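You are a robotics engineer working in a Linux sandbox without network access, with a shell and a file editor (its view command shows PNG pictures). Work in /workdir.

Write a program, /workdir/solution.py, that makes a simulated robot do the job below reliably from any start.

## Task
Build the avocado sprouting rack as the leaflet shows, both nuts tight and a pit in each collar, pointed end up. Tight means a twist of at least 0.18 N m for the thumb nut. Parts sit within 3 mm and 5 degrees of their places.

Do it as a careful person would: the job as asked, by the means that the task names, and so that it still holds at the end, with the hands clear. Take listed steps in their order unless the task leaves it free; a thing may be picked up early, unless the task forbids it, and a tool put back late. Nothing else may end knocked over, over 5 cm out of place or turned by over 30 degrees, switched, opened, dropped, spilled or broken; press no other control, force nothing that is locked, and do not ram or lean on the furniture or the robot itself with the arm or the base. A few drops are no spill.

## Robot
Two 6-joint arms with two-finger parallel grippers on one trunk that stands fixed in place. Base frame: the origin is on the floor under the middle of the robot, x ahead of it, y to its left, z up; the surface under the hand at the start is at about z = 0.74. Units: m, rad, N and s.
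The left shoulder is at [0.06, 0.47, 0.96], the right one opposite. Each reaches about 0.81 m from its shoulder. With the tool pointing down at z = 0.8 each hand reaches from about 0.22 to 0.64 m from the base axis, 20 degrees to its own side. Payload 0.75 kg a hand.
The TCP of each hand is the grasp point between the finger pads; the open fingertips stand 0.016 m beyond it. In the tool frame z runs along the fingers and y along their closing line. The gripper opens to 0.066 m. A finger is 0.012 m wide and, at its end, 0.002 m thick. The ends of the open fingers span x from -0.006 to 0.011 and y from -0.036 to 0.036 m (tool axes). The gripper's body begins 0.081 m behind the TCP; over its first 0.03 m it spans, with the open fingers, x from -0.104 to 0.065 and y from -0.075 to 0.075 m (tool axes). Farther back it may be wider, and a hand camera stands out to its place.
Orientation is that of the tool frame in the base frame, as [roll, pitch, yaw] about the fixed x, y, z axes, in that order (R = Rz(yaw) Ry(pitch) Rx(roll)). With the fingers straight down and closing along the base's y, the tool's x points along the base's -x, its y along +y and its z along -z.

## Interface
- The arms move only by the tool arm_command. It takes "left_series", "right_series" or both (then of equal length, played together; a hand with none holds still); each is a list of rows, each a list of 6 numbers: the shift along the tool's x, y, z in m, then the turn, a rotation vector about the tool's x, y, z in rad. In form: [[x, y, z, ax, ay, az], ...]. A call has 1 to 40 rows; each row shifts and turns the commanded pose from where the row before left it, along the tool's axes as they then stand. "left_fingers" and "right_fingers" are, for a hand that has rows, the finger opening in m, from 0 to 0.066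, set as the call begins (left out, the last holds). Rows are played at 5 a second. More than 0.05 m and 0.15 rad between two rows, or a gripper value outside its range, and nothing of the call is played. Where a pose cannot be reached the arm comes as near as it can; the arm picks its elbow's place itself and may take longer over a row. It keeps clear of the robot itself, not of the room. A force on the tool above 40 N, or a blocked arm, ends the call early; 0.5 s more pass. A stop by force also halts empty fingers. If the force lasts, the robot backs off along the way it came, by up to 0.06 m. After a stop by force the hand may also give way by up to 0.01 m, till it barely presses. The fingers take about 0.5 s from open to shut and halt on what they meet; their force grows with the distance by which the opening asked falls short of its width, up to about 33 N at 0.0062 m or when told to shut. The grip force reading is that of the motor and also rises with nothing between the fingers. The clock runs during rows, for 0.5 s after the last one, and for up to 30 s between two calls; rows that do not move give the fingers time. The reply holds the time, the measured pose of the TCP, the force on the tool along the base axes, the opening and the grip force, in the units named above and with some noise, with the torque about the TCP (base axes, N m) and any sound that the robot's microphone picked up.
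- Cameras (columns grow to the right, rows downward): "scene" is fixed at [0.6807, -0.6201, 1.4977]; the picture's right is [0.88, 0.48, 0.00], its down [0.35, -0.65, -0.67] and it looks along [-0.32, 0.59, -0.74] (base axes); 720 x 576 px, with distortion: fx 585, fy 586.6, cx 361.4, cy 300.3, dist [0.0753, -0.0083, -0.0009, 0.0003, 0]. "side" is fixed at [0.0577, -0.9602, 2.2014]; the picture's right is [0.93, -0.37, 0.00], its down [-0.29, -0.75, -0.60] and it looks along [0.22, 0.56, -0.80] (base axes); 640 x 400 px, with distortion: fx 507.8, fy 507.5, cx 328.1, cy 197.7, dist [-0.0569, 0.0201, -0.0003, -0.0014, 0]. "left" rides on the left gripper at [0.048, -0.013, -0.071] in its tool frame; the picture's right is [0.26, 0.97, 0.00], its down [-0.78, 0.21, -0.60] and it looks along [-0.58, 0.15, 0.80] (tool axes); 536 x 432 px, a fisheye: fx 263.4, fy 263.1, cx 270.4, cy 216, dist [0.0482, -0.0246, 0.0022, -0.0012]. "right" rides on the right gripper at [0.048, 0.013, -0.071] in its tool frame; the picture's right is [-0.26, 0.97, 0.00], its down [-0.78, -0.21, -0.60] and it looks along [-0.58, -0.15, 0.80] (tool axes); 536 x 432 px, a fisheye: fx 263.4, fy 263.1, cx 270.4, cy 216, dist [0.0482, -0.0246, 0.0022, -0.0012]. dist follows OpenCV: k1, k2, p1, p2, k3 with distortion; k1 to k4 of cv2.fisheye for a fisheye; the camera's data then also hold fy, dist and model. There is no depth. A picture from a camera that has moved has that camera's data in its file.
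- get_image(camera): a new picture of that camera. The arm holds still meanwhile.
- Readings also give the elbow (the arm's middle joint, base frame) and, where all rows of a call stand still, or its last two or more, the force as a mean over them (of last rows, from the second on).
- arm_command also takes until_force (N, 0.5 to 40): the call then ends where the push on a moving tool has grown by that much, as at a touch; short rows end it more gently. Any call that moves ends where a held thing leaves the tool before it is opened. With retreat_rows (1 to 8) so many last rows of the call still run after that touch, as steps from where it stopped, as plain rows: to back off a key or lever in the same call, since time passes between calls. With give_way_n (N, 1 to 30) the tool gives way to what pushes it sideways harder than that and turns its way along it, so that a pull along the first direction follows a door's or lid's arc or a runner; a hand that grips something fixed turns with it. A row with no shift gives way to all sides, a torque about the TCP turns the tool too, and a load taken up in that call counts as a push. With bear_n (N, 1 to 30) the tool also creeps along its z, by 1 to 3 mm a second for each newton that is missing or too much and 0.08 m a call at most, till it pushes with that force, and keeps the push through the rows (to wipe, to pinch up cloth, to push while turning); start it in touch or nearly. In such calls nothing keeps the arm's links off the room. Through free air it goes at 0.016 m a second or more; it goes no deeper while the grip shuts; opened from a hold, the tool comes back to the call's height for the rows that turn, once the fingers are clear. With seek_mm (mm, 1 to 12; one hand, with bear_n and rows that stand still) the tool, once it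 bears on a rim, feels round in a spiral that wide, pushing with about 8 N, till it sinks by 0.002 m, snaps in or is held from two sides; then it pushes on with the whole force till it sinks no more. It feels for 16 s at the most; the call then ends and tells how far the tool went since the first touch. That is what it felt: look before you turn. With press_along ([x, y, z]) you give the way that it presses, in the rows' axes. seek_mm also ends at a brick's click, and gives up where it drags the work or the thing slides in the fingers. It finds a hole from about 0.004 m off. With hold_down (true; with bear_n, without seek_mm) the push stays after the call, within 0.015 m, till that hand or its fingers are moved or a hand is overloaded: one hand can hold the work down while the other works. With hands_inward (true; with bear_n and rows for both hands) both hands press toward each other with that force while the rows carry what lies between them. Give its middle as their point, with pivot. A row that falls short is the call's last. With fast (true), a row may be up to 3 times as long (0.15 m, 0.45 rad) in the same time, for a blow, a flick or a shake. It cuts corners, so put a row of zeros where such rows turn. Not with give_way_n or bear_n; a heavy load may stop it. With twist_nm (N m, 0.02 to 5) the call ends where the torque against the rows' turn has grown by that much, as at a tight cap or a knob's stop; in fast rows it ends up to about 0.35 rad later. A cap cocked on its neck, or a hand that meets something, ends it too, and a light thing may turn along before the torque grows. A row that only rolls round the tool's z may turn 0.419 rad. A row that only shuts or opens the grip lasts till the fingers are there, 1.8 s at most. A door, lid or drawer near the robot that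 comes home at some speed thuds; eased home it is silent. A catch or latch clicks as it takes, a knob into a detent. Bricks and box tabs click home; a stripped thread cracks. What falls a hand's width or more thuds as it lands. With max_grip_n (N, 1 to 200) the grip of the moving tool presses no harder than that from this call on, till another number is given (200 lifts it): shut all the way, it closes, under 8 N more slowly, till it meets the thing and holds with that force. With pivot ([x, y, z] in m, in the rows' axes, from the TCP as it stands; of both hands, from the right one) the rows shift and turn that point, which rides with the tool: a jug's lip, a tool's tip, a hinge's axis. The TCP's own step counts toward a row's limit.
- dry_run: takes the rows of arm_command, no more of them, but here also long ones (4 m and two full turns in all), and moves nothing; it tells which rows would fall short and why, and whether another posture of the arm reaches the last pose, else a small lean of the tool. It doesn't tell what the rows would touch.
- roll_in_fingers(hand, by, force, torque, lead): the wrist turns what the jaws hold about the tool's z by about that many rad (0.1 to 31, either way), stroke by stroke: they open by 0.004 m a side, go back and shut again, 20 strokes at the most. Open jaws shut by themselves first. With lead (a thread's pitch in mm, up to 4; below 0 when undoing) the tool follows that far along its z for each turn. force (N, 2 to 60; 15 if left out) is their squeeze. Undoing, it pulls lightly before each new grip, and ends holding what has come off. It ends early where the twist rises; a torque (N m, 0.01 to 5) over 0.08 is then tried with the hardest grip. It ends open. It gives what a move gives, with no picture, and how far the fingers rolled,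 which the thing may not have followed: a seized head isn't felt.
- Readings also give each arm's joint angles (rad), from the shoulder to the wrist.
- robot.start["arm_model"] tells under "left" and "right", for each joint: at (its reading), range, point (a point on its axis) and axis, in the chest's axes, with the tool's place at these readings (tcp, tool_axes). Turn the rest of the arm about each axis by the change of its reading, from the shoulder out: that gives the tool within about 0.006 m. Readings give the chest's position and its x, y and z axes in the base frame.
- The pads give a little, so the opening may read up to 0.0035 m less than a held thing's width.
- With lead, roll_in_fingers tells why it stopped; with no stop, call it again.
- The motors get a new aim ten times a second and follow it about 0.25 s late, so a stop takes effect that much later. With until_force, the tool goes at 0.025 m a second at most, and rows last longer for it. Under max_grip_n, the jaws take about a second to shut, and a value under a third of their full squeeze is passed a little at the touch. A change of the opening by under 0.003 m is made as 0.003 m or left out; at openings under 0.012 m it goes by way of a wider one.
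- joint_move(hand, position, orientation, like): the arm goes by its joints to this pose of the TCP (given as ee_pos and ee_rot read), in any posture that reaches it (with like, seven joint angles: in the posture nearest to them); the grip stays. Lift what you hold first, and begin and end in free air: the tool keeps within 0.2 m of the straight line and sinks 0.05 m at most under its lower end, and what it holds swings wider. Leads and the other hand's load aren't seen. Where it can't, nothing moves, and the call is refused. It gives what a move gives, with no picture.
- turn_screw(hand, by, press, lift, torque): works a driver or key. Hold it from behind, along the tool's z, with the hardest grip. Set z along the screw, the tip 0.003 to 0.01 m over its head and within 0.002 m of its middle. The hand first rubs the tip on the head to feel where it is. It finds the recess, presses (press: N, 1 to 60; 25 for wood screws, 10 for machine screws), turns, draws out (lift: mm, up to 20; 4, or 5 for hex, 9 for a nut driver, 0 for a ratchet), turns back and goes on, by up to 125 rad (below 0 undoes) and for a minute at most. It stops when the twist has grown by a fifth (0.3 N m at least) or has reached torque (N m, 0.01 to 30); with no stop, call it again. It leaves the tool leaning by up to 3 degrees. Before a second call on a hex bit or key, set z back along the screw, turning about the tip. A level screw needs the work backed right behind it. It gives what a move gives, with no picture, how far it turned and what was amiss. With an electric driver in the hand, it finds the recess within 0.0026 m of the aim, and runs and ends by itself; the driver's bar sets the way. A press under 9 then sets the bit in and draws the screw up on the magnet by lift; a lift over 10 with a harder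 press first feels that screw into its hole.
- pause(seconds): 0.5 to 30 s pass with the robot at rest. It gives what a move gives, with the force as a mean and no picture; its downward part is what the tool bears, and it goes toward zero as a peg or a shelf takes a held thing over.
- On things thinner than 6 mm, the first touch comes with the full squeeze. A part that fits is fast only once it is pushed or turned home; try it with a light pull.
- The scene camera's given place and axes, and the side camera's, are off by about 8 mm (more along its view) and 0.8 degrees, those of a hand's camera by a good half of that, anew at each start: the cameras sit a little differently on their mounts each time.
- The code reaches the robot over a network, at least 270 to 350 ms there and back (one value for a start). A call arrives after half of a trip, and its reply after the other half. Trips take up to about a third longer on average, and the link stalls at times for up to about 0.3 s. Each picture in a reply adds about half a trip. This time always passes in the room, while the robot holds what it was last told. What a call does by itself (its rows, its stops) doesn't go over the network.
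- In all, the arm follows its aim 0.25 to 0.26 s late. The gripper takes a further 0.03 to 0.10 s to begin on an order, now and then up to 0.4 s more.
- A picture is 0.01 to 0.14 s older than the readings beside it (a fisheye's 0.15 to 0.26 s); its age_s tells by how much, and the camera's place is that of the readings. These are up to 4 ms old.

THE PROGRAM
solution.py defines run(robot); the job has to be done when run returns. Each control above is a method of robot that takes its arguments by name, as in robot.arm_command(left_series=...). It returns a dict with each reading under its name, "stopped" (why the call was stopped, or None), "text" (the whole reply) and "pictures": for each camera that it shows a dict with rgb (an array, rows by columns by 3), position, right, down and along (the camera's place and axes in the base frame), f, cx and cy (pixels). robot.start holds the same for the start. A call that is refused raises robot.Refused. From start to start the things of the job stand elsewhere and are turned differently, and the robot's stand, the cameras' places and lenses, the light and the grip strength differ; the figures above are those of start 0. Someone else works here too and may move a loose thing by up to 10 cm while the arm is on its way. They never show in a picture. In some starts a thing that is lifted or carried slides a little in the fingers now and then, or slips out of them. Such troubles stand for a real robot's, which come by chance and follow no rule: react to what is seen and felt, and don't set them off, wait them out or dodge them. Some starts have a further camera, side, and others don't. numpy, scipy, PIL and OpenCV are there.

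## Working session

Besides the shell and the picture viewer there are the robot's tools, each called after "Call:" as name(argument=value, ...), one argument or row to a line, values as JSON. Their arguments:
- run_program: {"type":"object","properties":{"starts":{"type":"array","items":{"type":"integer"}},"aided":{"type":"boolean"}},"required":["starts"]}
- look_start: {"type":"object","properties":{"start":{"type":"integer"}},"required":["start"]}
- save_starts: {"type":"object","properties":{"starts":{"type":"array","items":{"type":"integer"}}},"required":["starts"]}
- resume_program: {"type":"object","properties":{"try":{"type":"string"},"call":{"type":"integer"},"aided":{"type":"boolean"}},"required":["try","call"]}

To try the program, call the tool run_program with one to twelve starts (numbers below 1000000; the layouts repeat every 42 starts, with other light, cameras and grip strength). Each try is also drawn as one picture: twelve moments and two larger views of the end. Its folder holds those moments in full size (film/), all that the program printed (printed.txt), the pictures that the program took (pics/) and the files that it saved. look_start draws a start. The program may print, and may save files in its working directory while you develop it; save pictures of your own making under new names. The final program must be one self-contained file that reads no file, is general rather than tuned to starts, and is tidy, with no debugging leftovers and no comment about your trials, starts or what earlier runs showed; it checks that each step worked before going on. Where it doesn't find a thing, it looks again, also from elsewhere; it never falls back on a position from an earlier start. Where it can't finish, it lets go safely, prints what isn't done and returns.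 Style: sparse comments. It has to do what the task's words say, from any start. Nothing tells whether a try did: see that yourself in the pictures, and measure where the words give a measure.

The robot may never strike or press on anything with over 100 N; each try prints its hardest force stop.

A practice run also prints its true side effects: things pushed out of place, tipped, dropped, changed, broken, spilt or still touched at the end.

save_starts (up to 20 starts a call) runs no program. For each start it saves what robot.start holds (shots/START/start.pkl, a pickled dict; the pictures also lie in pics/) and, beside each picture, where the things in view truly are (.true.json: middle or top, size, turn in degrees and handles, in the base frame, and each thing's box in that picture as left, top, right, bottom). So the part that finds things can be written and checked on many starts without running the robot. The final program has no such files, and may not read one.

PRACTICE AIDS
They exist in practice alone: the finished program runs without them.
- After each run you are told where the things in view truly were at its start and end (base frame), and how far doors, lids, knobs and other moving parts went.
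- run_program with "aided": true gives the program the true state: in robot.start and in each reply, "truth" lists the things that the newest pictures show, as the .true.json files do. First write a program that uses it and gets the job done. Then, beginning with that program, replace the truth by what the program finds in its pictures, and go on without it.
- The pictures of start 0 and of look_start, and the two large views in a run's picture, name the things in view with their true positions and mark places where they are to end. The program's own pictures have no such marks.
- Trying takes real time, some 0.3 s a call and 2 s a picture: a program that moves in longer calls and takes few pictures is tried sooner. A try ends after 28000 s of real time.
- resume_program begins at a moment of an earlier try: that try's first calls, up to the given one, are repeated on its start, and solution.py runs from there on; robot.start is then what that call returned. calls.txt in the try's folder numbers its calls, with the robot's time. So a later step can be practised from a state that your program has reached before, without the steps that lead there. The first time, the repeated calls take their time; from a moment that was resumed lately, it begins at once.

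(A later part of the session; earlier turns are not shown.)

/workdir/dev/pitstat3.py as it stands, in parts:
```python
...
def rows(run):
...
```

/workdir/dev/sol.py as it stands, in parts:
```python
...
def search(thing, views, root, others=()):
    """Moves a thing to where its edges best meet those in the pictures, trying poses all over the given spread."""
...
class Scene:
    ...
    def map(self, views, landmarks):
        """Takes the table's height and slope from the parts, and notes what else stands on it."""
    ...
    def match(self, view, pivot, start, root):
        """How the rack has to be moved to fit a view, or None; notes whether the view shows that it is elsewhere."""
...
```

View /workdir/tmp/a.png

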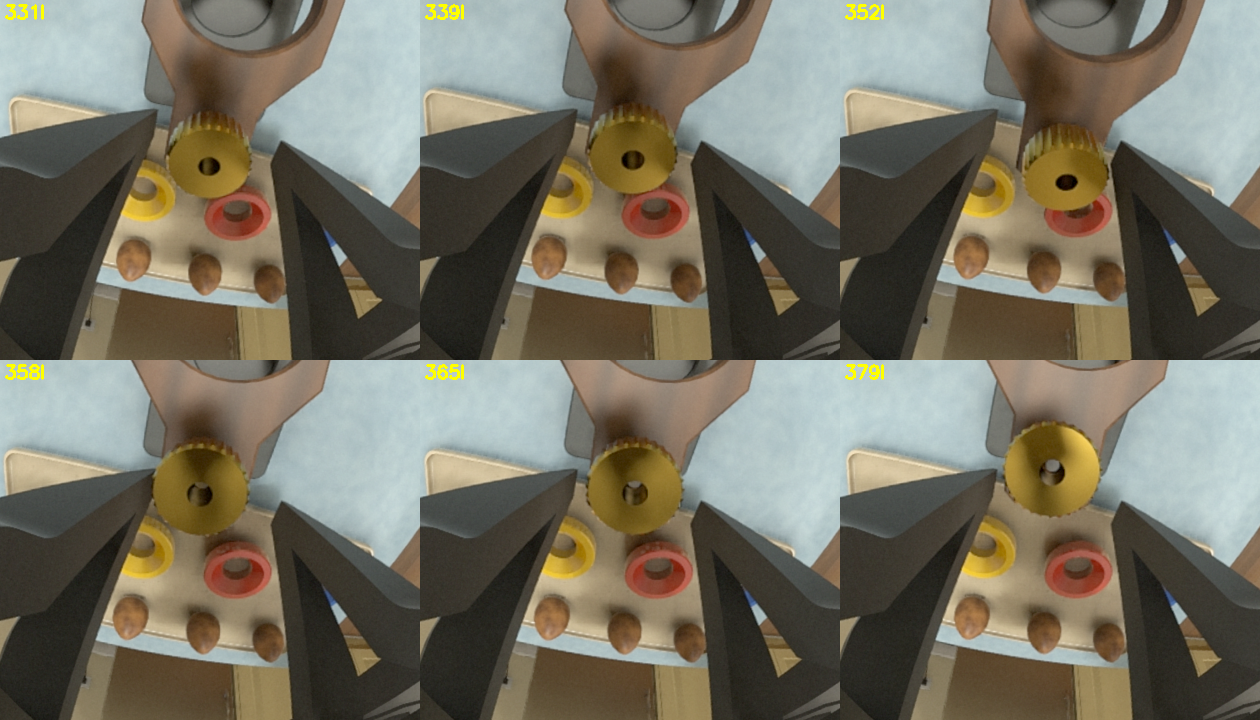

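```bash
cd /workdir; cat > dev/g4.py <<'EOF'
import re,glob,sys
for f in sorted(sum((glob.glob(f'/workdir/runs/{r}_*/out.txt') for r in sys.argv[1:]),[])):
    C={int(l.split()[0]):l for l in open(f.replace('out.txt','calls.log'))}
    L=open(f).read().split('\n');rows=[];cur=None
    for l in L:
        if l.startswith('tighten'): cur=[l.split()[2][0]+l.split()[4]];rows.append(cur);stop='';k=0
        if l.startswith('--- check'): cur=None
        if cur is None: continue
        if 'shut' in l: g=float(l.split()[2]);stop=''
        if 'torque grew' in l and '[#' in l: stop='T'+re.search(r'row (\d+)',l)[1]
        if 'left the tool' in l and '[#' in l: stop='S'+re.search(r'row (\d+)',l)[1]
        if m:=re.match(r'\s+stroke (\w+) (\w+) \[.*?, .*?, (.*?)\] \[.*?\] \[(.*?)\]',l):
            k+=1;o=max(abs(float(x)) for x in m[4].split())
            if m[1]=='True' or stop or len(cur)>1: cur.append(f"{k}{'H' if m[1]=='True' else 'l'}{g:.0f}{stop}:{m[3]}"+(f'({o:.0f}mm)' if o>3 else ''))
    print(f.split('/')[-2][1:].replace('_start','/'),' | '.join(' '.join(r[:9]) for r in rows[:3]))
EOF
python3 dev/g4.py 030 031 032
```

```text
30/0 l0 9l12T8:-0.13 10H33T16:0.03 | r0 9l13T9:-0.17 10H33T13:-0.06
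30/1 l0 9l12T8:-0.21 10H34T19:-0.03 | r0 9l13T8:-0.05 10H33T12:-0.12
30/10 l0 9l14T7:-0.22 10H30:0.16 11l14T3:-0.16 12H29T3:-0.01 | r0 9l14T7:-0.15 10H29T8:-0.19
30/12 l20 19l13T3:-0.02 20H33T15:0.07(3mm) | r0 9l13T12:-0.09 10H33T11:-0.14
30/15 l25 23l13T3:-0.12(3mm) 24H33T21:0.14 | r0 9l16T9:-0.12(4mm) 10H33:0.18 11l13S6:0.0(16mm) 12l12T6:-0.1 13H33T3:-0.05
30/17 l0 9l14T8:-0.08 10H28T19:0.13 | r0 9l14T9:-0.08 10H28:0.2 11l14T2:-0.07 12H28T4:-0.04
30/19 l25 19l13T3:-0.06 20H33T14:0.09(5mm) | r0 9l13T8:-0.18 10H33T8:-0.03
30/2 l0 9l13T9:-0.18 10H33T10:0.04 | r0 9l16T9:-0.13 10H33T17:-0.08
30/4 l0 9l17S16:-0.01(10mm) 10l12S7:0.05(5mm) 11l13T3:-0.09 12H34T22:0.09(4mm) | r0 9l12T9:-0.11 10H33T15:-0.09
30/6 l0 9l14T8:-0.08 10H24:0.19 11l13T3:-0.11 12H24:0.17 13l14T3:-0.11 14H24:0.19 15l14S8:0.11(4mm) 16l14T3:-0.12 | r0 9l14T9:-0.06 10H24T11:-0.18
30/8 l20 20l13T14:0.02 21H32T15:0.07 | r0 9l13T7:-0.19 10H34T12:-0.25
30/9 l0 9l15T7:-0.16 10H31T14:-0.05 | r0 9l15T8:-0.21 10H32T5:0.06
31/0 l0 9l12T9:-0.1 10H33T13:-0.06 | r0 9l12T9:-0.13 10H32T12:-0.11
31/1 l0 9l12T8:-0.15 10H33:0.39(4mm) | r0 9l12T10:-0.01 10H33T9:-0.17
31/11 l0 9l13T8:-0.09 10H33T19:0.02 | r0 9l13T8:-0.22 10H33T19:-0.16
31/12 l20 19l12T14:-0.07 20H32T9:0.12 | r0 9l13T8:-0.23 10H32T6:-0.01
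31/15 l25 24l16T4:-0.09 25H33T20:0.12(4mm) | r0 9l13T9:-0.18 10H33T7:-0.14
31/17 l0 9l14T9:-0.08(4mm) 10H28T13:-0.05 | r0 9l13T8:-0.21 10H28T6:-0.01
31/19 l25 20l13T3:-0.03 21H33T13:0.08(7mm) | r0 9l13T6:-0.1 10H33T9:-0.09
31/2 l0 9l13T7:-0.22 10H33T21:-0.06 | r0 9l12T8:-0.09 10H33T13:-0.03
31/3 l10 16l12T17:-0.18 17H33T13:0.06 | r0 9l12T9:-0.26 10H32T9:-0.11
31/4 l0 9l13S13:0.0(20mm) 10l13T3:-0.07 11H33T11:0.01 | r0 9l13T10:-0.13(4mm) 10H33T10:-0.18
31/7 l0 9l14T10:-0.1 10H29:0.21 11l14:0.09 12H29T4:-0.01 | r0 9l14T9:-0.05 10H29T12:0.05
31/8 l25 20l12T3:-0.08(4mm) 21H33T9:0.1 | r0 9l12T9:-0.08 10H33T20:-0.17
32/10 l0 9l14T17:-0.1(4mm) 10H29T5:0.06 | r0 9l13T8:-0.07(3mm) 10H29T9:-0.07
32/12 l20 20l12T4:-0.04 21H33T17:0.07 | r0 9l12T12:-0.03 10H33T12:-0.14
32/13 l0 9l14T9:-0.02 10H24:0.27 | r0 9l13S15:0.02(20mm) 10l13T6:-0.08 11H24:0.22(3mm) 12l14T2:-0.03 13H24T4:-0.09
32/14 l0 9l13T9:-0.1 10H22:0.23 11l13S10:0.0(6mm) 12l14S6:-0.01(7mm) 13l14S6:0.03(9mm) 14H22S21:0.0(11mm) 15H22S4:-0.02(8mm) | l0 | l0 1H22S22:0.02(12mm) 2H22S24:0.05(12mm) 3H22S9:-0.01(10mm) 4H22S4:-0.01(8mm)
32/16 l0 9l15T8:-0.23 10H26:0.24 11l15T2:-0.12 12H26T4:-0.11 | r0 9l15T9:-0.26 10H26T8:-0.14
32/18 l0 9l13T8:-0.04 10H21:0.21 11l13T2:-0.12 12H21:0.21(4mm) 13l14T2:-0.11 14H21T4:-0.03 | r0 9l12T8:-0.05 10H21:0.1(4mm) 11l13S10:-0.06(9mm) 12l13S7:0.03(10mm) 13l12T2:-0.12 14H22:0.24(4mm) 15H21T8:-0.01
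32/2 l0 9l13T7:-0.16 10H32T14:-0.04 | r0 9l13T8:-0.03 10H33T14:-0.05
32/4 l0 9l13T10:-0.06(4mm) 10H33T22:-0.02 | r0 9l13T9:-0.07 10H33:0.27 11l13T2:-0.08 12H33T3:-0.09
32/5 l0 9l12T9:-0.1 10H33T11:-0.09 | r0 9l13T8:-0.23(3mm) 10H33T5:-0.24
32/6 l0 9l14T11:-0.1 10H24T9:0.0 | r0 9l13T10:-0.14 10H25T16:-0.1
32/8 l25 19l12T3:-0.06 20H33T12:0.07(4mm) | r0 9l12T7:-0.23 10H34T12:-0.3
32/9 l0 9l14T9:-0.09(3mm) 10H32T6:0.02 | r0 9l16T8:-0.1 10H32:0.26(7mm) 11l16:0.07(4mm) 12l16T2:-0.12 13H32T3:-0.2
```

```bash
cd /workdir; cat > dev/g5.py <<'EOF'
import re,glob,sys,numpy as np
R=[]
for f in sorted(sum((glob.glob(f'/workdir/runs/{r}_*/out.txt') for r in sys.argv[1:]),[])):
    r=None;F=None
    for l in open(f):
        if l.startswith('FACTORS'): F=tuple(map(float,l.split()[1:]))
        if l.startswith('pick pit'): w=l.split();r=dict(run=f.split('/')[-2][9:],F=F,hand=w[3][0],tilt=int(w[7]),lean=int(w[11]),n=0);R.append(r)
        if not r: continue
        if l.startswith('DROP'): r['drop']=1
        if m:=re.match(r'\s+(down|pressed|relaxed|opened) \[(.*?)\]',l): r[m[1]]=np.array(m[2].split(),float);r['n']+=m[1]=='pressed'
        if m:=re.match(r'\s+(hover|near|before|inspected) pit off \[(.*?)\] lean (\S+) \[(.*?)\] (\w+) true tilt (\d+)',l):
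            if m[1] not in r: r[m[1]]=int(m[6]);r[m[1]+'E']=float(m[3])
        if l.startswith('TROUBLE'): r['trouble']=l[8:50].strip()
D=[r for r in R if 'drop' in r];R=[r for r in R if 'before' in r and 'inspected' in r]
def st(name,S):
    if S: print(f'{name:22s} n={len(S):3d}',' '.join(f"{k} {np.mean([min(r[k],12) for r in S]):.1f}" for k in ('near','before','inspected')),f"worse {np.mean([min(r['inspected'],12)-r['near'] for r in S]):.1f} ok {np.mean([r['inspected']<=3 for r in S]):.2f} bad {np.mean([r['inspected']>=10 for r in S]):.2f}")
st('all',R)
if R[0]['F']:
  for i,k in enumerate(('first','grip','relax','wriggle')):
    for v in sorted({r['F'][i] for r in R}): st(f'  {k}={v}',[r for r in R if r['F'][i]==v])
for n in range(5): st(f'presses {n}',[r for r in R if r['n']==n])
st('fresh',[r for r in R if r['lean']==0]);st('lean1-5',[r for r in R if 0<r['lean']<=5]);st('lean6-20',[r for r in R if 5<r['lean']<=20]);st('lean>20',[r for r in R if r['lean']>20])
st('tilt<=10',[r for r in R if r['tilt']<=10]);st('tilt>10',[r for r in R if r['tilt']>10])
print('bad',[(r['run'],r['F'],r['tilt'],r['lean'],r['near'],r['before'],r['inspected'],r['relaxed'].tolist(),r['opened'].tolist()) for r in R if r['inspected']>=10 and r['near']<8])
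print('drops',[(r['run'],r.get('inspected'),r.get('inspectedE')) for r in D])
e=np.array([(r['inspected'],r['inspectedE']) for r in R])
for lo,hi in ((0,2),(3,4),(5,5),(6,7),(8,11),(12,90)):
    a=e[(e[:,0]>=lo)&(e[:,0]<=hi)]
    if len(a): print(lo,hi,len(a),f'inspect {(a[:,1]-a[:,0]).mean():.1f}+-{(a[:,1]-a[:,0]).std():.1f} min {np.sort(a[:,1])[:3]}')
EOF
python3 dev/g5.py 032; grep VERDICT runs/032_*/out.txt | sed -E 's/runs.032_start//; s/.out.txt:VERDICT//' | awk '{o=$1; for(i=2;i<=NF;i++) if($i~/^pit/) o=o" "$i; print o}'
```

```text
all                    n=135 near 1.7 before 2.5 inspected 3.0 worse 1.3 ok 0.74 bad 0.07
  first=0.0            n= 67 near 1.8 before 2.8 inspected 3.5 worse 1.5 ok 0.69 bad 0.10
  first=1.0            n= 68 near 1.6 before 2.2 inspected 2.6 worse 1.0 ok 0.79 bad 0.04
  grip=15.0            n= 56 near 1.6 before 2.8 inspected 3.3 worse 1.6 ok 0.66 bad 0.09
  grip=200.0           n= 79 near 1.7 before 2.3 inspected 2.9 worse 1.0 ok 0.80 bad 0.06
  relax=0.0            n= 72 near 1.3 before 2.0 inspected 2.4 worse 1.1 ok 0.79 bad 0.06
  relax=1.0            n= 63 near 2.1 before 3.1 inspected 3.7 worse 1.4 ok 0.68 bad 0.10
  wriggle=0.07         n= 69 near 1.7 before 2.6 inspected 3.1 worse 1.4 ok 0.74 bad 0.07
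  wriggle=0.14         n= 66 near 1.7 before 2.4 inspected 3.0 worse 1.1 ok 0.74 bad 0.08
presses 0              n= 18 near 2.4 before 2.5 inspected 3.9 worse 1.1 ok 0.67 bad 0.11
presses 1              n= 76 near 1.4 before 1.6 inspected 1.9 worse 0.5 ok 0.89 bad 0.01
presses 2              n=  6 near 3.0 before 3.3 inspected 3.3 worse -0.5 ok 0.67 bad 0.17
presses 3              n=  7 near 1.6 before 5.4 inspected 5.7 worse 4.1 ok 0.29 bad 0.29
presses 4              n= 28 near 1.8 before 4.2 inspected 4.8 worse 3.0 ok 0.50 bad 0.14
fresh                  n= 41 near 0.5 before 0.9 inspected 1.4 worse 0.8 ok 0.98 bad 0.00
lean1-5                n= 43 near 1.9 before 2.4 inspected 3.3 worse 1.3 ok 0.65 bad 0.02
lean6-20               n= 29 near 2.2 before 2.7 inspected 2.9 worse 0.4 ok 0.76 bad 0.03
lean>20                n= 22 near 2.7 before 5.5 inspected 5.9 worse 3.0 ok 0.45 bad 0.36
tilt<=10               n= 79 near 1.4 before 1.8 inspected 2.3 worse 0.9 ok 0.82 bad 0.00
tilt>10                n= 56 near 2.1 before 3.5 inspected 4.1 worse 1.8 ok 0.62 bad 0.18
bad [('12', (0.0, 200.0, 1.0, 0.07), 20, 5, 3, 3, 13, [0.7, 0.7, 0.1], [1.2, 0.9, 0.3]), ('13', (1.0, 15.0, 1.0, 0.14), 30, 52, 1, 10, 13, [0.0, -0.6, 0.3], [-0.2, -0.1, -0.3]), ('16', (0.0, 15.0, 1.0, 0.14), 30, 58, 3, 21, 21, [-1.7, 2.4, -0.0], [-0.1, 0.1, -0.1]), ('16', (0.0, 15.0, 0.0, 0.14), 30, 54, 3, 11, 10, [-0.5, -1.3, 0.8], [-2.1, -0.6, 0.8]), ('18', (0.0, 200.0, 0.0, 0.07), 15, 30, 2, 10, 10, [-1.7, 0.8, 2.3], [-1.9, 1.8, -6.6]), ('2', (0.0, 15.0, 0.0, 0.07), 30, 51, 1, 13, 14, [-3.3, 1.2, 0.6], [-2.0, -0.7, -6.2]), ('2', (0.0, 200.0, 1.0, 0.07), 40, 62, 2, 15, 16, [-0.3, 2.0, 0.6], [0.3, 1.9, -5.3])]
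drops [('10', 53, 34.4), ('10', 23, 22.9), ('10', 53, 38.7), ('10', 22, 22.5), ('12', 53, 35.8), ('12', 6, 6.6), ('12', 30, 19.3), ('13', 51, 45.1), ('13', 46, 3.2), ('13', 50, 25.1), ('13', 16, 13.5), ('16', 4, 2.1), ('16', 55, 40.8), ('16', 52, 41.3), ('18', 17, 17.4), ('18', 27, 27.4), ('18', 32, 30.1), ('18', 51, 7.3), ('2', 23, 21.7), ('2', 50, 35.2), ('2', 62, 43.0), ('4', 12, 11.3), ('4', 32, 24.8), ('4', 16, 17.0), ('5', 28, 27.0), ('5', 53, 26.2), ('5', 12, 11.3), ('5', 9, 9.6), ('8', 52, 35.8), ('8', 21, 20.1), ('8', 5, 5.2), ('8', 22, 18.9), ('9', 41, 34.4), ('9', 26, 9.2), ('9', 20, 19.3)]
0 2 80 inspect 0.4+-0.9 min [0.1 0.2 0.3]
3 4 28 inspect -0.4+-0.8 min [0.6 0.9 1.6]
5 5 6 inspect -0.7+-1.3 min [2.5 3.6 3.9]
6 7 4 inspect -0.3+-1.0 min [4.4 5.6 5.7]
8 11 10 inspect -0.2+-1.4 min [5.8 6.5 6.7]
12 90 7 inspect -1.1+-2.5 min [10.2 11.7 12.3]
10 pit-99:-2,-0,z889,t1 pit-33:-2,-1,z889,t1 pit33:1,1,z889,t0 pit99:-1,0,z889,t1
10 pit-99:-2,1,z889,t1 pit-33:0,1,z889,t1 pit33:1,0,z889,t2 pit99:0,-0,z889,t2
12 pit-99:0,-0,z889,t3 pit-33:-1,1,z889,t0 pit33:1,1,z889,t0 pit99:-0,1,z889,t1
12 pit-99:1,1,z889,t1 pit-33:2,0,z889,t0 pit33:1,0,z889,t2 pit99:1,1,z889,t1
13 pit-99:-1,-2,z889,t1 pit-33:-1,1,z889,t0 pit33:-1,0,z889,t2 pit99:0,-1,z889,t3
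13 pit-99:-1,-2,z889,t3 pit-33:1,-1,z889,t2 pit33:1,-2,z889,t1 pit99:1,-1,z889,t1
14 pit-152:-191,-116,z766,t0 pit-152:-187,-41,z766,t0 pit-152:-182,34,z766,t0 pit-152:-177,109,z766,t0
14 pit-152:-191,-116,z766,t0 pit-152:-187,-41,z766,t0 pit-152:-182,34,z766,t0 pit-152:-177,109,z766,t0
16 pit-99:1,1,z889,t1 pit-33:-1,0,z889,t1 pit33:1,-0,z889,t3 pit99:-2,1,z889,t1
16 pit-99:-0,1,z889,t1 pit-33:-1,1,z889,t1 pit33:1,-0,z889,t2 pit99:-2,1,z889,t1
18 pit-99:-0,0,z889,t2 pit-33:1,0,z889,t1 pit33:1,2,z889,t2 pit99:0,1,z889,t3
18 pit-99:-1,-1,z889,t2 pit33:-2,2,z889,t1 pit99:-0,2,z889,t2 pit152:6,-94,z757,t98
2 pit-99:1,0,z889,t0 pit-33:1,1,z889,t3 pit33:-1,-0,z889,t2 pit99:1,1,z889,t0
2 pit-99:-1,-1,z889,t1 pit-33:-1,0,z889,t1 pit33:2,-0,z889,t1 pit99:0,2,z889,t2
4 pit-99:1,1,z889,t1 pit-33:1,0,z889,t0 pit33:1,1,z889,t0 pit99:2,2,z889,t1
4 pit-99:1,1,z889,t3 pit-33:-0,1,z889,t3 pit33:-0,2,z889,t2 pit99:2,2,z889,t1
5 pit-99:-2,2,z889,t1 pit-33:-2,1,z889,t1 pit33:-2,-0,z889,t2 pit99:0,2,z889,t1
5 pit-99:-2,2,z889,t1 pit-33:-2,-1,z889,t3 pit33:-2,-0,z889,t3 pit99:-1,-2,z889,t0
6 pit-152:-242,102,z766,t0 pit-152:-227,29,z766,t0 pit-152:-212,-45,z766,t0 pit-152:-197,-118,z766,t0
6 pit-152:-242,102,z766,t0 pit-152:-227,29,z766,t0 pit-152:-212,-45,z766,t0 pit-152:-197,-118,z766,t0
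8 pit-99:1,1,z889,t2 pit-33:0,2,z889,t1 pit33:1,0,z889,t3 pit99:0,1,z889,t1
8 pit-99:-0,1,z889,t3 pit-33:0,2,z889,t1 pit33:1,0,z889,t2 pit99:2,1,z889,t1
9 pit-99:-0,-1,z889,t1 pit-33:-0,-1,z889,t0 pit33:-0,-1,z889,t3 pit99:2,1,z889,t1
9 pit-99:-0,-2,z889,t3 pit-33:1,-1,z889,t5 pit33:2,-0,z889,t3 pit99:2,-0,z889,t3
```

```bash
cd /workdir; n=$(grep -n "^EXTRA" runs/032_start18/out.txt | cut -d: -f1); tail -n +$n runs/032_start18/out.txt | grep -E "^pick|deliver|TROUBLE|found|lost|DROP|inspected|placed|out of reach|slid|shut|sunk" | uniq -w 22 -s 12 | cut -c1-175 | tail -75
```

```text
    shut 0.0335 20.3
  deliver pit by left to [393. 118. 868.] cost 1.2 seat
  inspected pit off [-0.4 -0.8 -0.3] lean 6.7 [-1.3 -6.6] holds true tilt 8 z 0.889 off [-1.  0.] its tilt 0
pick pit by left cost 4.3 tilt 0 heading -16 lean 7
    shut 0.034 12.9
  deliver pit by left to [394. 117. 868.] cost 1.4 seat
  inspected pit off [-0.4  0.2  0.1] lean 1.6 [-1.5 -0.5] holds true tilt 2 z 0.889 off [0. 1.] its tilt 0
pick pit by right cost 4.9 tilt 10 heading 59 lean 2
    shut 0.034 20.7
  deliver pit by right to [391. -14. 868.] cost 2.5 seat
DROP
  inspected pit off [ 1.1 -3.6 -1.6] lean 30.1 [ 10.1 -26.8] ASKEW true tilt 32 z 0.887 off [-4. -1.] its tilt 0
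TROUBLE the pit is not where it should be
   lost pit [397. -11. 869.] 0.68 121 0.84
   found pit [396. -12. 871.] 30 0.69 0.88 [np.float64(0.87), np.float64(0.87), np.float64(0.86), np.float64(0.85), np.float64(0.77), np.float64(0.7)]
pick pit by right cost 4.5 tilt 15 heading -160 lean 30
    shut 0.034 12.3
  deliver pit by right to [390. -14. 868.] cost 2.6 seat
  inspected pit off [ 0.   0.3 -0.1] lean 1.5 [-0.7  1.4] holds true tilt 1 z 0.889 off [0. 1.] its tilt 0
pick pit by right cost 3.5 tilt 0 heading 88 lean 2
    shut 0.034 13.7
  deliver pit by right to [389. -80. 867.] cost 2.0 seat
  inspected pit off [ 0.2  0.1 -0. ] lean 2.0 [1.6 1.2] holds true tilt 2 z 0.889 off [0. 0.] its tilt 0
pick pit by left cost 3.6 tilt 0 heading -92 lean 1
    shut 0.034 21.3
  deliver pit by left to [392.  54. 867.] cost 2.1 seat
DROP
  inspected pit off [-0.7  0.9 -0.7] lean 7.3 [-1.2 -7.2] holds true tilt 51 z 0.886 off [-3.  5.] its tilt 0
pick pit by left cost 4.7 tilt 0 heading -17 lean 7
    shut 0.0378 14.0
  deliver pit by left to [392.  52. 868.] cost 1.3 seat
TROUBLE the pit is not where it should be
   [#1380 arm_command] None ['right hand out of reach, approached as far as the arm can: row 21 (row 21: the arm would meet the other arm; short by 0.009 m and 0.0 rad)']
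  deliver pit by left to [275. -73. 740.] cost 9.4 spot lean 0
    sunk to -2: [ 1.1 -2.8  6.6] 2.4 [0.3, 1.0, 6.6]
    sunk to -4: [ 4.5 -2.3  5.6] 1.9 [-0.6, 3.9, 6.1]
  placed pit off [ 2.3  5.2 -0. ] lean 0.0 [ 0. -0.] holds true tilt 46 z 0.774
TROUBLE the pit is not where it should be
   lost pit [280. -75. 740.] 0.18 86 0.0
   found pit [320. -47. 763.] 98 0.91 0.82 [np.float64(1.07), np.float64(1.05), np.float64(0.73), np.float64(0.7), np.float64(0.62), np.float64(0.6)]
pick pit by right cost 33.0 tilt 90 heading 132 lean 98
    shut 0.034 21.1
TROUBLE the right arm stopped in row 3 (right hand): the held thing left the tool; the commanded pose is now the measured one
   lost pit [319. -43. 783.] 0.8 79 0.86
   found pit [325. -35. 760.] 93 0.84 0.86 [np.float64(1.0), np.float64(1.0), np.float64(0.78), np.float64(0.78), np.float64(0.76), np.float64(0.54)]
pick pit by right cost 28.4 tilt 90 heading -93 lean 93
    shut 0.0362 20.5
  deliver pit by right to [302. -24. 758.] cost 13.2 spot lean 90
    sunk to -2: [ 1.6 -0.8  1.1] 1.4 [-1.3, -3.8, 3.4]
    sunk to -4: [2.1 0.7 0.9] 4.9 [-1.7, -3.9, 6.9]
  placed pit off [-1.1  3.1 -1.8] lean 3.9 [-0.1 -3.9] holds true tilt 98 z 0.757
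pick pit by right cost 6.9 tilt 50 heading -154 lean 90
   [#1460 arm_command] None ["right hand out of reach, approached as far as the arm can: row 26 (row 26: the arm would meet the robot's body; short by 0.019 m and 0.0 rad)"]
    shut 0.0 16.7
TROUBLE the pit is not where it should be
   lost pit [304. -28. 759.] 0.85 74 0.87
   found pit [305. -30. 759.] 96 0.84 0.8 [np.float64(1.02), np.float64(1.02), np.float64(0.7), np.float64(0.64), np.float64(0.6), np.float64(0.54)]
pick pit by right cost 9.0 tilt 50 heading 33 lean 96
   [#1506 arm_command] None ["right hand out of reach, approached as far as the arm can: row 2 (row 2: the arm would meet the robot's body; short by 0.005 m and 0.0 rad)"]
TROUBLE the right arm stopped in row 1 (right hand): the held thing left the tool; the commanded pose is now the measured one
pick pit by right cost 9.7 tilt 45 heading 35 lean 97
   [#1531 arm_command] None ["right hand out of reach, approached as far as the arm can: row 38 (row 38: the arm would meet the robot's body; short by 0.009 m and 0.0 rad)"]
TROUBLE the pit is not where it should be
   lost pit [305. -29. 762.] 0.11 71 0.0
   found pit [ 309. -156.  762.] 98 0.9 0.81 [np.float64(1.02), np.float64(0.65), np.float64(0.6), np.float64(0.58), np.float64(0.54), np.float64(0.51)]
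pick pit by right cost 8.2 tilt 45 heading -15 lean 98
   [#1549 arm_command] None ["right hand out of reach, approached as far as the arm can: row 2 (row 2: the arm would meet the robot's body; short by 0.007 m and 0.0 rad)"]
    shut 0.0 16.8
TROUBLE the pit is not where it should be
   lost pit [ 307. -156.  763.] 0.78 110 0.88
   found pit [ 312. -144.  760.] 95 0.92 0.82 [np.float64(1.09), np.float64(1.09), np.float64(1.07), np.float64(0.7), np.float64(0.66), np.float64(0.63)]
pick pit by right cost 7.6 tilt 50 heading 165 lean 95
   [#1568 arm_command] None ["right hand out of reach, approached as far as the arm can: row 25 (row 25: the arm would meet the robot's body; short by 0.017 m and 0.0 rad)"]
    shut 0.0 16.7
TROUBLE the pit is not where it should be
```

```bash
cd /workdir; wc -l src/*; cat src/a_geom.py src/b_errors.py src/c_arm.py
```

```text
  187 src/a_geom.py
   43 src/b_errors.py
  161 src/c_arm.py
  111 src/d_view.py
  150 src/e_slam.py
  121 src/f_shapes.py
   22 src/f_shapez.py
  129 src/g_fit.py
  142 src/h_find.py
  296 src/i_scene.py
  223 src/j_plan.py
  438 src/k_job.py
 2023 total
"""Builds the avocado sprouting rack: posts, rail, nuts, vases, collars, pits."""
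import collections
import contextlib
import copy
import functools
import itertools

import cv2
import numpy as np
from scipy.linalg import block_diag
from scipy.spatial import KDTree
from scipy.spatial.transform import Rotation

MM = 1e-3
DEG = np.pi / 180
TABLE = 0.74
UP = np.array([0.0, 0.0, 1.0])
SIDE = {"right": 1, "left": -1}
OTHER = {"right": "left", "left": "right"}
OPEN = 0.066


class Failed(Exception):
    """A step that did not work."""


class NoWay(Failed):
    """A pose that an arm cannot get to."""


class Twisted(Failed):
    """A turn that ended at the twist asked for."""


class Slipped(Failed):
    """A move that ended as the fingers lost what they held."""


class Missing(Failed):
    """A part that the pictures or the fingers don't find where it is thought to be."""

    def __init__(self, thing):
        super().__init__(f"the {name(thing.kind)} is not where it should be")
        self.thing = thing


# ---------------------------------------------------------------- geometry

def norm(v):
    return np.linalg.norm(v, axis=-1)


def unit(v):
    return v / (norm(v)[..., None] + 1e-12)


def turn(v):
    return cv2.Rodrigues(np.asarray(v, float))[0]


def turn_of(R):
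    return Rotation.from_matrix(R).as_rotvec()


def rot_y(a):
    c, s = np.cos(a), np.sin(a)
    return np.array([[c, 0, s], [0, 1, 0], [-s, 0, c]])


def rot_z(a):
    c, s = np.cos(a), np.sin(a)
    return np.array([[c, -s, 0], [s, c, 0], [0, 0, 1]])


def wrap(a, period=2 * np.pi):
    return (a + period / 2) % period - period / 2


class Pose:
    def __init__(self, p=(0, 0, 0), R=np.eye(3)):
        self.p, self.R = np.array(p, float), np.array(R, float)

    def __matmul__(self, other):
        if isinstance(other, Pose):
            return Pose(self.p + self.R @ other.p, self.R @ other.R)
        return np.asarray(other) @ self.R.T + self.p

    @property
    def inv(self):
        return Pose(-self.p @ self.R, self.R.T)

    @property
    def yaw(self):
        return np.arctan2(self.R[1, 0], self.R[0, 0])

    @property
    def lean(self):
        return np.arccos(np.clip(self.R[2, 2], -1, 1))

    def shifted(self, d):
        return Pose(self.p + d, self.R)

    def plus(self, x):
        return Pose(self.p + x[:3], turn(x[3:]) @ self.R)

    def minus(self, other):
        return np.r_[self.p - other.p, turn_of(self.R @ other.R.T)]

    def change_from(self, other):
        return Pose(self.p, turn(turn_of(self.R @ other.R.T))) @ Pose(-other.p)


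def upright(p, yaw=0.0):
    return Pose(p, rot_z(yaw))


def spun(pose, angle, about):
    return upright(about, angle) @ pose.shifted(-about)


def tool_pose(p, heading, tilt=0.0):
    """Fingers down, leaning by tilt towards the heading in which the hand camera looks."""
    return Pose(p, rot_z(heading) @ rot_y(np.pi - tilt))


# ---------------------------------------------------------------- kinematics

UPPER_ARM = np.array([0.06, 0.0, 0.3])
FOREARM = 0.3
HAND = 0.1997
Q_LOW = np.array([-2.9, -1.6, 0.4, -1.9, 0.16, -2.85])
Q_HIGH = np.array([2.9, 1.18, 2.9, 1.9, 2.0, 2.85])


def shoulder(hand):
    return np.array([0.06, -0.47 * SIDE[hand], 0.96])


def chain(hand, q):
    """Tool pose, and a point on and the direction of each joint's axis."""
    R0 = rot_z(q[0])
    R1 = R0 @ rot_y(q[1])
    R2 = R1 @ rot_y(q[2])
    R3 = R2 @ rot_z(q[3])
    R4 = R3 @ rot_y(q[4])
    s = shoulder(hand)
    e = s + R1 @ UPPER_ARM
    w = e + R2[:, 2] * FOREARM
    axes = np.array([UP, R1[:, 1], R2[:, 1], R3[:, 2], R4[:, 1], R4[:, 2]])
    return Pose(w + R4[:, 2] * HAND, R4 @ rot_z(q[5])), np.array([s, s, e, w, w, w]), axes


def forward(hand, q):
    return chain(hand, q)[0]


def inverse(hand, pose, near=None):
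    """Joint angles with the elbow up, or None out of reach."""
    w = pose.p - pose.R[:, 2] * HAND - shoulder(hand)
    a, d = norm(UPPER_ARM), norm(w)
    cos = (d * d - a * a - FOREARM ** 2) / (2 * a * FOREARM)
    if abs(cos) >= 1:
        return None
    bend, offset = np.arccos(cos), np.arctan2(UPPER_ARM[0], UPPER_ARM[2])
    q0 = np.arctan2(w[1], w[0])
    q1 = np.arctan2(norm(w[:2]), w[2]) - np.arctan2(FOREARM * np.sin(bend), a + FOREARM * cos) - offset
    q2 = bend + offset
    M = (rot_z(q0) @ rot_y(q1 + q2)).T @ pose.R
    q = np.array([q0, q1, q2, np.arctan2(M[1, 2], M[0, 2]), np.arccos(np.clip(M[2, 2], -1, 1)),
                  np.arctan2(M[2, 1], -M[2, 0])])
    if near is not None:
        flipped = q * [1, 1, 1, 1, -1, 1] + [0, 0, 0, np.pi, 0, np.pi]
        q = min((near + wrap(c - near) for c in (q, flipped)), key=lambda c: norm(c - near))
    return q


def weight_torque(hand, q):
    tool, points, axes = chain(hand, q)
    masses = ((1, 0.8, 0.3 * points[1] + 0.7 * points[2]), (2, 0.75, 0.4 * points[2] + 0.6 * points[3]),
              (5, 0.8, points[3] + tool.R @ [-0.01, 0, 0.085]))
    torque = np.zeros(6)
    for link, mass, centre in masses:
        arm = centre - points
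        torque += (np.arange(6) <= link) * 9.81 * mass * (axes[:, 1] * arm[:, 0] - axes[:, 0] * arm[:, 1])
    return torque


class ArmErrors:
    """Joint offsets, bending under weight and the camera's seat: what separates reading and truth."""

    SPREAD = np.r_[[0.025, 0.012, 0.012, 0.06, 0.04, 0.04], [1e-4, 0.001, 0.002, 0.01, 0.01, 1e-4],
                   [0.005] * 3, [0.007] * 3]

    def __init__(self, hand, start):
        self.hand, self.x = hand, np.zeros(len(self.SPREAD))
        self.expected, self.spread = self.x.copy(), self.SPREAD.copy()
        self.nominal_mount = tool_reading(start, hand).inv @ camera_reading(start["pictures"][hand])

    def bend(self, q):
        return self.x[:6] + self.x[6:12] * weight_torque(self.hand, q)

    def tool(self, q):
        return forward(self.hand, q + self.bend(q))

    def joints(self, pose, near):
        q = inverse(self.hand, pose, near)
        return None if q is None else q - self.bend(q)

    @property
    def mount(self):
        return self.nominal_mount.plus(self.x[12:18])

    def camera(self, q):
        return self.tool(q) @ self.mount

    def camera_slopes(self, q):
        tool, points, axes = chain(self.hand, q + self.bend(q))
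        joints = np.vstack([np.cross(axes, tool @ self.mount.p - points).T, axes.T])
        return np.hstack([joints, joints * weight_torque(self.hand, q), np.kron(np.eye(2), tool.R)])


def tool_reading(reply, hand):
    return Pose(reply[f"{hand}_ee_pos"], Rotation.from_euler("xyz", reply[f"{hand}_ee_rot"]).as_matrix())


def camera_reading(picture):
    axes = np.array([picture["right"], picture["down"], picture["along"]]).T
    return Pose(picture["position"], Rotation.from_matrix(axes).as_matrix())


# ---------------------------------------------------------------- motion

TIP = np.array([3.4, 0, 15.7]) * MM
FRICTION = np.array([3.5, 9.0, 7.0, 1.0, 0.5, 2.5]) * 1e-3
SAG = np.array([0.0, 2.6, 2.6, 8.0, 8.0, 0.0]) * 1e-3


class Arm:
    """One arm, commanded in true poses; what its motors read is mapped through the calibration."""

    def __init__(self, rig, hand):
        self.rig, self.hand = rig, hand
        self.errors = ArmErrors(hand, rig.last)
        self.order = self.q - self.sag(self.q)
        self.held = self.hold = self.white = None

    def reading(self, name):
        return self.rig.last[f"{self.hand}_{name}"]

    @property
    def q(self):
        a, s = self.reading("joint angles"), SIDE[self.hand]
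        rough = np.array([s * a[0], a[1], a[3], s * a[4], a[5], s * a[6]])
        q = inverse(self.hand, tool_reading(self.rig.last, self.hand), rough)
        return rough if q is None else q

    @property
    def pose(self):
        return self.errors.tool(self.q)

    @property
    def width(self):
        return self.reading("grip_width")

    @property
    def holding(self):
        return self.width > 0.4 * self.held.shape.box[1, 1] + 4 * MM

    @property
    def lead(self):
        """How far the motors' aim lies ahead of the joints: taken up by friction, or pressing."""
        return self.order - self.q + self.sag(self.q)

    @property
    def body(self):
        return Thing("hand", gripper(round(self.width / MM)), self.pose)

    @property
    def limbs(self):
        return [self.body, forearm(self.hand, self.q)]

    def bulk(self):
        """Points on the hand and on what it holds, in the tool frame, and the room that each needs."""
        hand = self.body.shape
        load = self.hold.inv @ self.held.shape.hull if self.held else np.zeros((0, 3))
        return np.vstack([hand.points, load]), np.r_[hand.room, np.zeros(len(load))]

    def sag(self, q):
        return SAG * weight_torque(self.hand, q)

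    def joints(self, pose, near=None):
        q = self.errors.joints(pose, self.q if near is None else near)
        if q is None:
            raise Failed(f"out of the {self.hand} arm's reach")
        return q

    def send(self, orders, fingers=None, **options):
        rows, longest = [], np.array([0.036, 0.125]) * (3 if options.get("fast") else 1)
        for a, b in zip([self.order, *orders], orders):
            for n in itertools.count(1):
                poses = [forward(self.hand, q) for q in np.linspace(a, b, n + 1)]
                steps = np.array([np.r_[s.p, turn_of(s.R)] for s in (c.inv @ d for c, d in zip(poses, poses[1:]))])
                if (norm(steps.reshape(-1, 2, 3)) < longest).all():
                    break
            rows += steps.tolist()
        if fingers is not None:
            options[f"{self.hand}_fingers"] = float(np.clip(fingers, 0, OPEN))
        self.order = orders[-1]
        for first in range(0, len(rows), 40):
            reply = self.rig.call("arm_command", **{f"{self.hand}_series": rows[first:first + 40]}, **options)
            if reply["stopped"]:
                self.order = self.q - self.sag(self.q)
                stop = Twisted if "torque grew" in reply["stopped"] else Slipped if "left the tool" in reply["stopped"] else Failed
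                raise stop(f"the {self.hand} arm {reply['stopped']}")

    def follow(self, path, free=True, **options):
        """Runs through joint angles, leading each joint by its friction."""
        q, lead, orders = self.q, np.clip(self.lead, -FRICTION, FRICTION), []
        for ahead in path:
            lead = np.clip(lead + 8 * (ahead - q), -FRICTION, FRICTION)
            q = ahead
            orders.append(q + lead - self.sag(q))
        self.send(orders + orders[-1:], **options)
        if free:
            self.rest()

    def rest(self):
        """In free air no more than friction can hold a joint back."""
        self.order = self.order - self.lead + np.clip(self.lead, -1.3 * FRICTION - 0.003, 1.3 * FRICTION + 0.003)

    def trace(self, poses, **options):
        self.follow(list(itertools.accumulate(poses, lambda q, pose: self.joints(pose, q), initial=self.q))[1:], **options)

    def move(self, goal, step=0.02, **options):
        start, change = self.pose, goal.minus(self.pose)
        n = 1 + int(max(norm(change[:3]) / step, norm(change[3:]) / (4 * step)))
        self.trace([start.plus(change * i / n) for i in range(1, n + 1)], **options)

    def rise(self, height, step=0.02, **options):
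        self.move(within_reach(self.hand, self.pose.shifted(UP * height)), step, **options)

    def settle(self, goal, tolerance, points=TIP[None], tries=8):
        """Creeps up on a pose close by, till points of the tool are level with it within the tolerance."""
        lead = np.clip(self.lead, -FRICTION, FRICTION)
        for _ in range(tries):
            if norm((goal @ points - self.pose @ points) * [1, 1, 0.35]).max() < tolerance:
                break
            error = self.joints(goal) - self.q
            wanted = np.where(abs(error) > 1.5e-3, np.sign(error) * FRICTION, lead)
            self.send([self.order + 0.7 * error + 0.8 * (wanted - lead)] * 2)
            lead = wanted
        say('      settled', _, ((self.pose @ points - goal @ points) / MM).round(1).ravel())  # dev

    def press(self, force, rolls):
        """Bears straight down with a force, while the wrist rolls through some angles."""
        tool, points, axes = chain(self.hand, self.q)
        torque = np.cross(tool @ TIP - points, axes) @ UP * force
        order = self.q - self.sag(self.q) + SAG * torque + FRICTION * np.tanh(torque / 0.3)
        self.send([order + roll * np.eye(6)[5] for roll in rolls])

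    def relax(self):
        """Stops pressing, without moving."""
        self.send([self.q - self.sag(self.q) + np.clip(self.lead, -FRICTION, FRICTION) * 0.3] * 2)

    def fingers(self, width, rows=3, **options):
        self.send([self.order] * rows, fingers=width, **options)


class Rig:
    """The robot and its latest readings."""

    def __init__(self, robot):
        self.robot, self.last = robot, robot.start
        self.arms = {hand: Arm(self, hand) for hand in SIDE}

    def call(self, name, **arguments):
        try:
            reply = getattr(self.robot, name)(**arguments)
        except self.robot.Refused as refusal:
            raise Failed(f"{name} was refused: {refusal}") from None
        if "left_ee_pos" in reply:
            self.last = reply
            for arm in self.arms.values():
                if arm.held:
                    arm.held.pose = arm.pose @ arm.hold.inv
        return reply

    def picture(self, camera):
        return self.call("get_image", camera=camera)["pictures"][camera]
```

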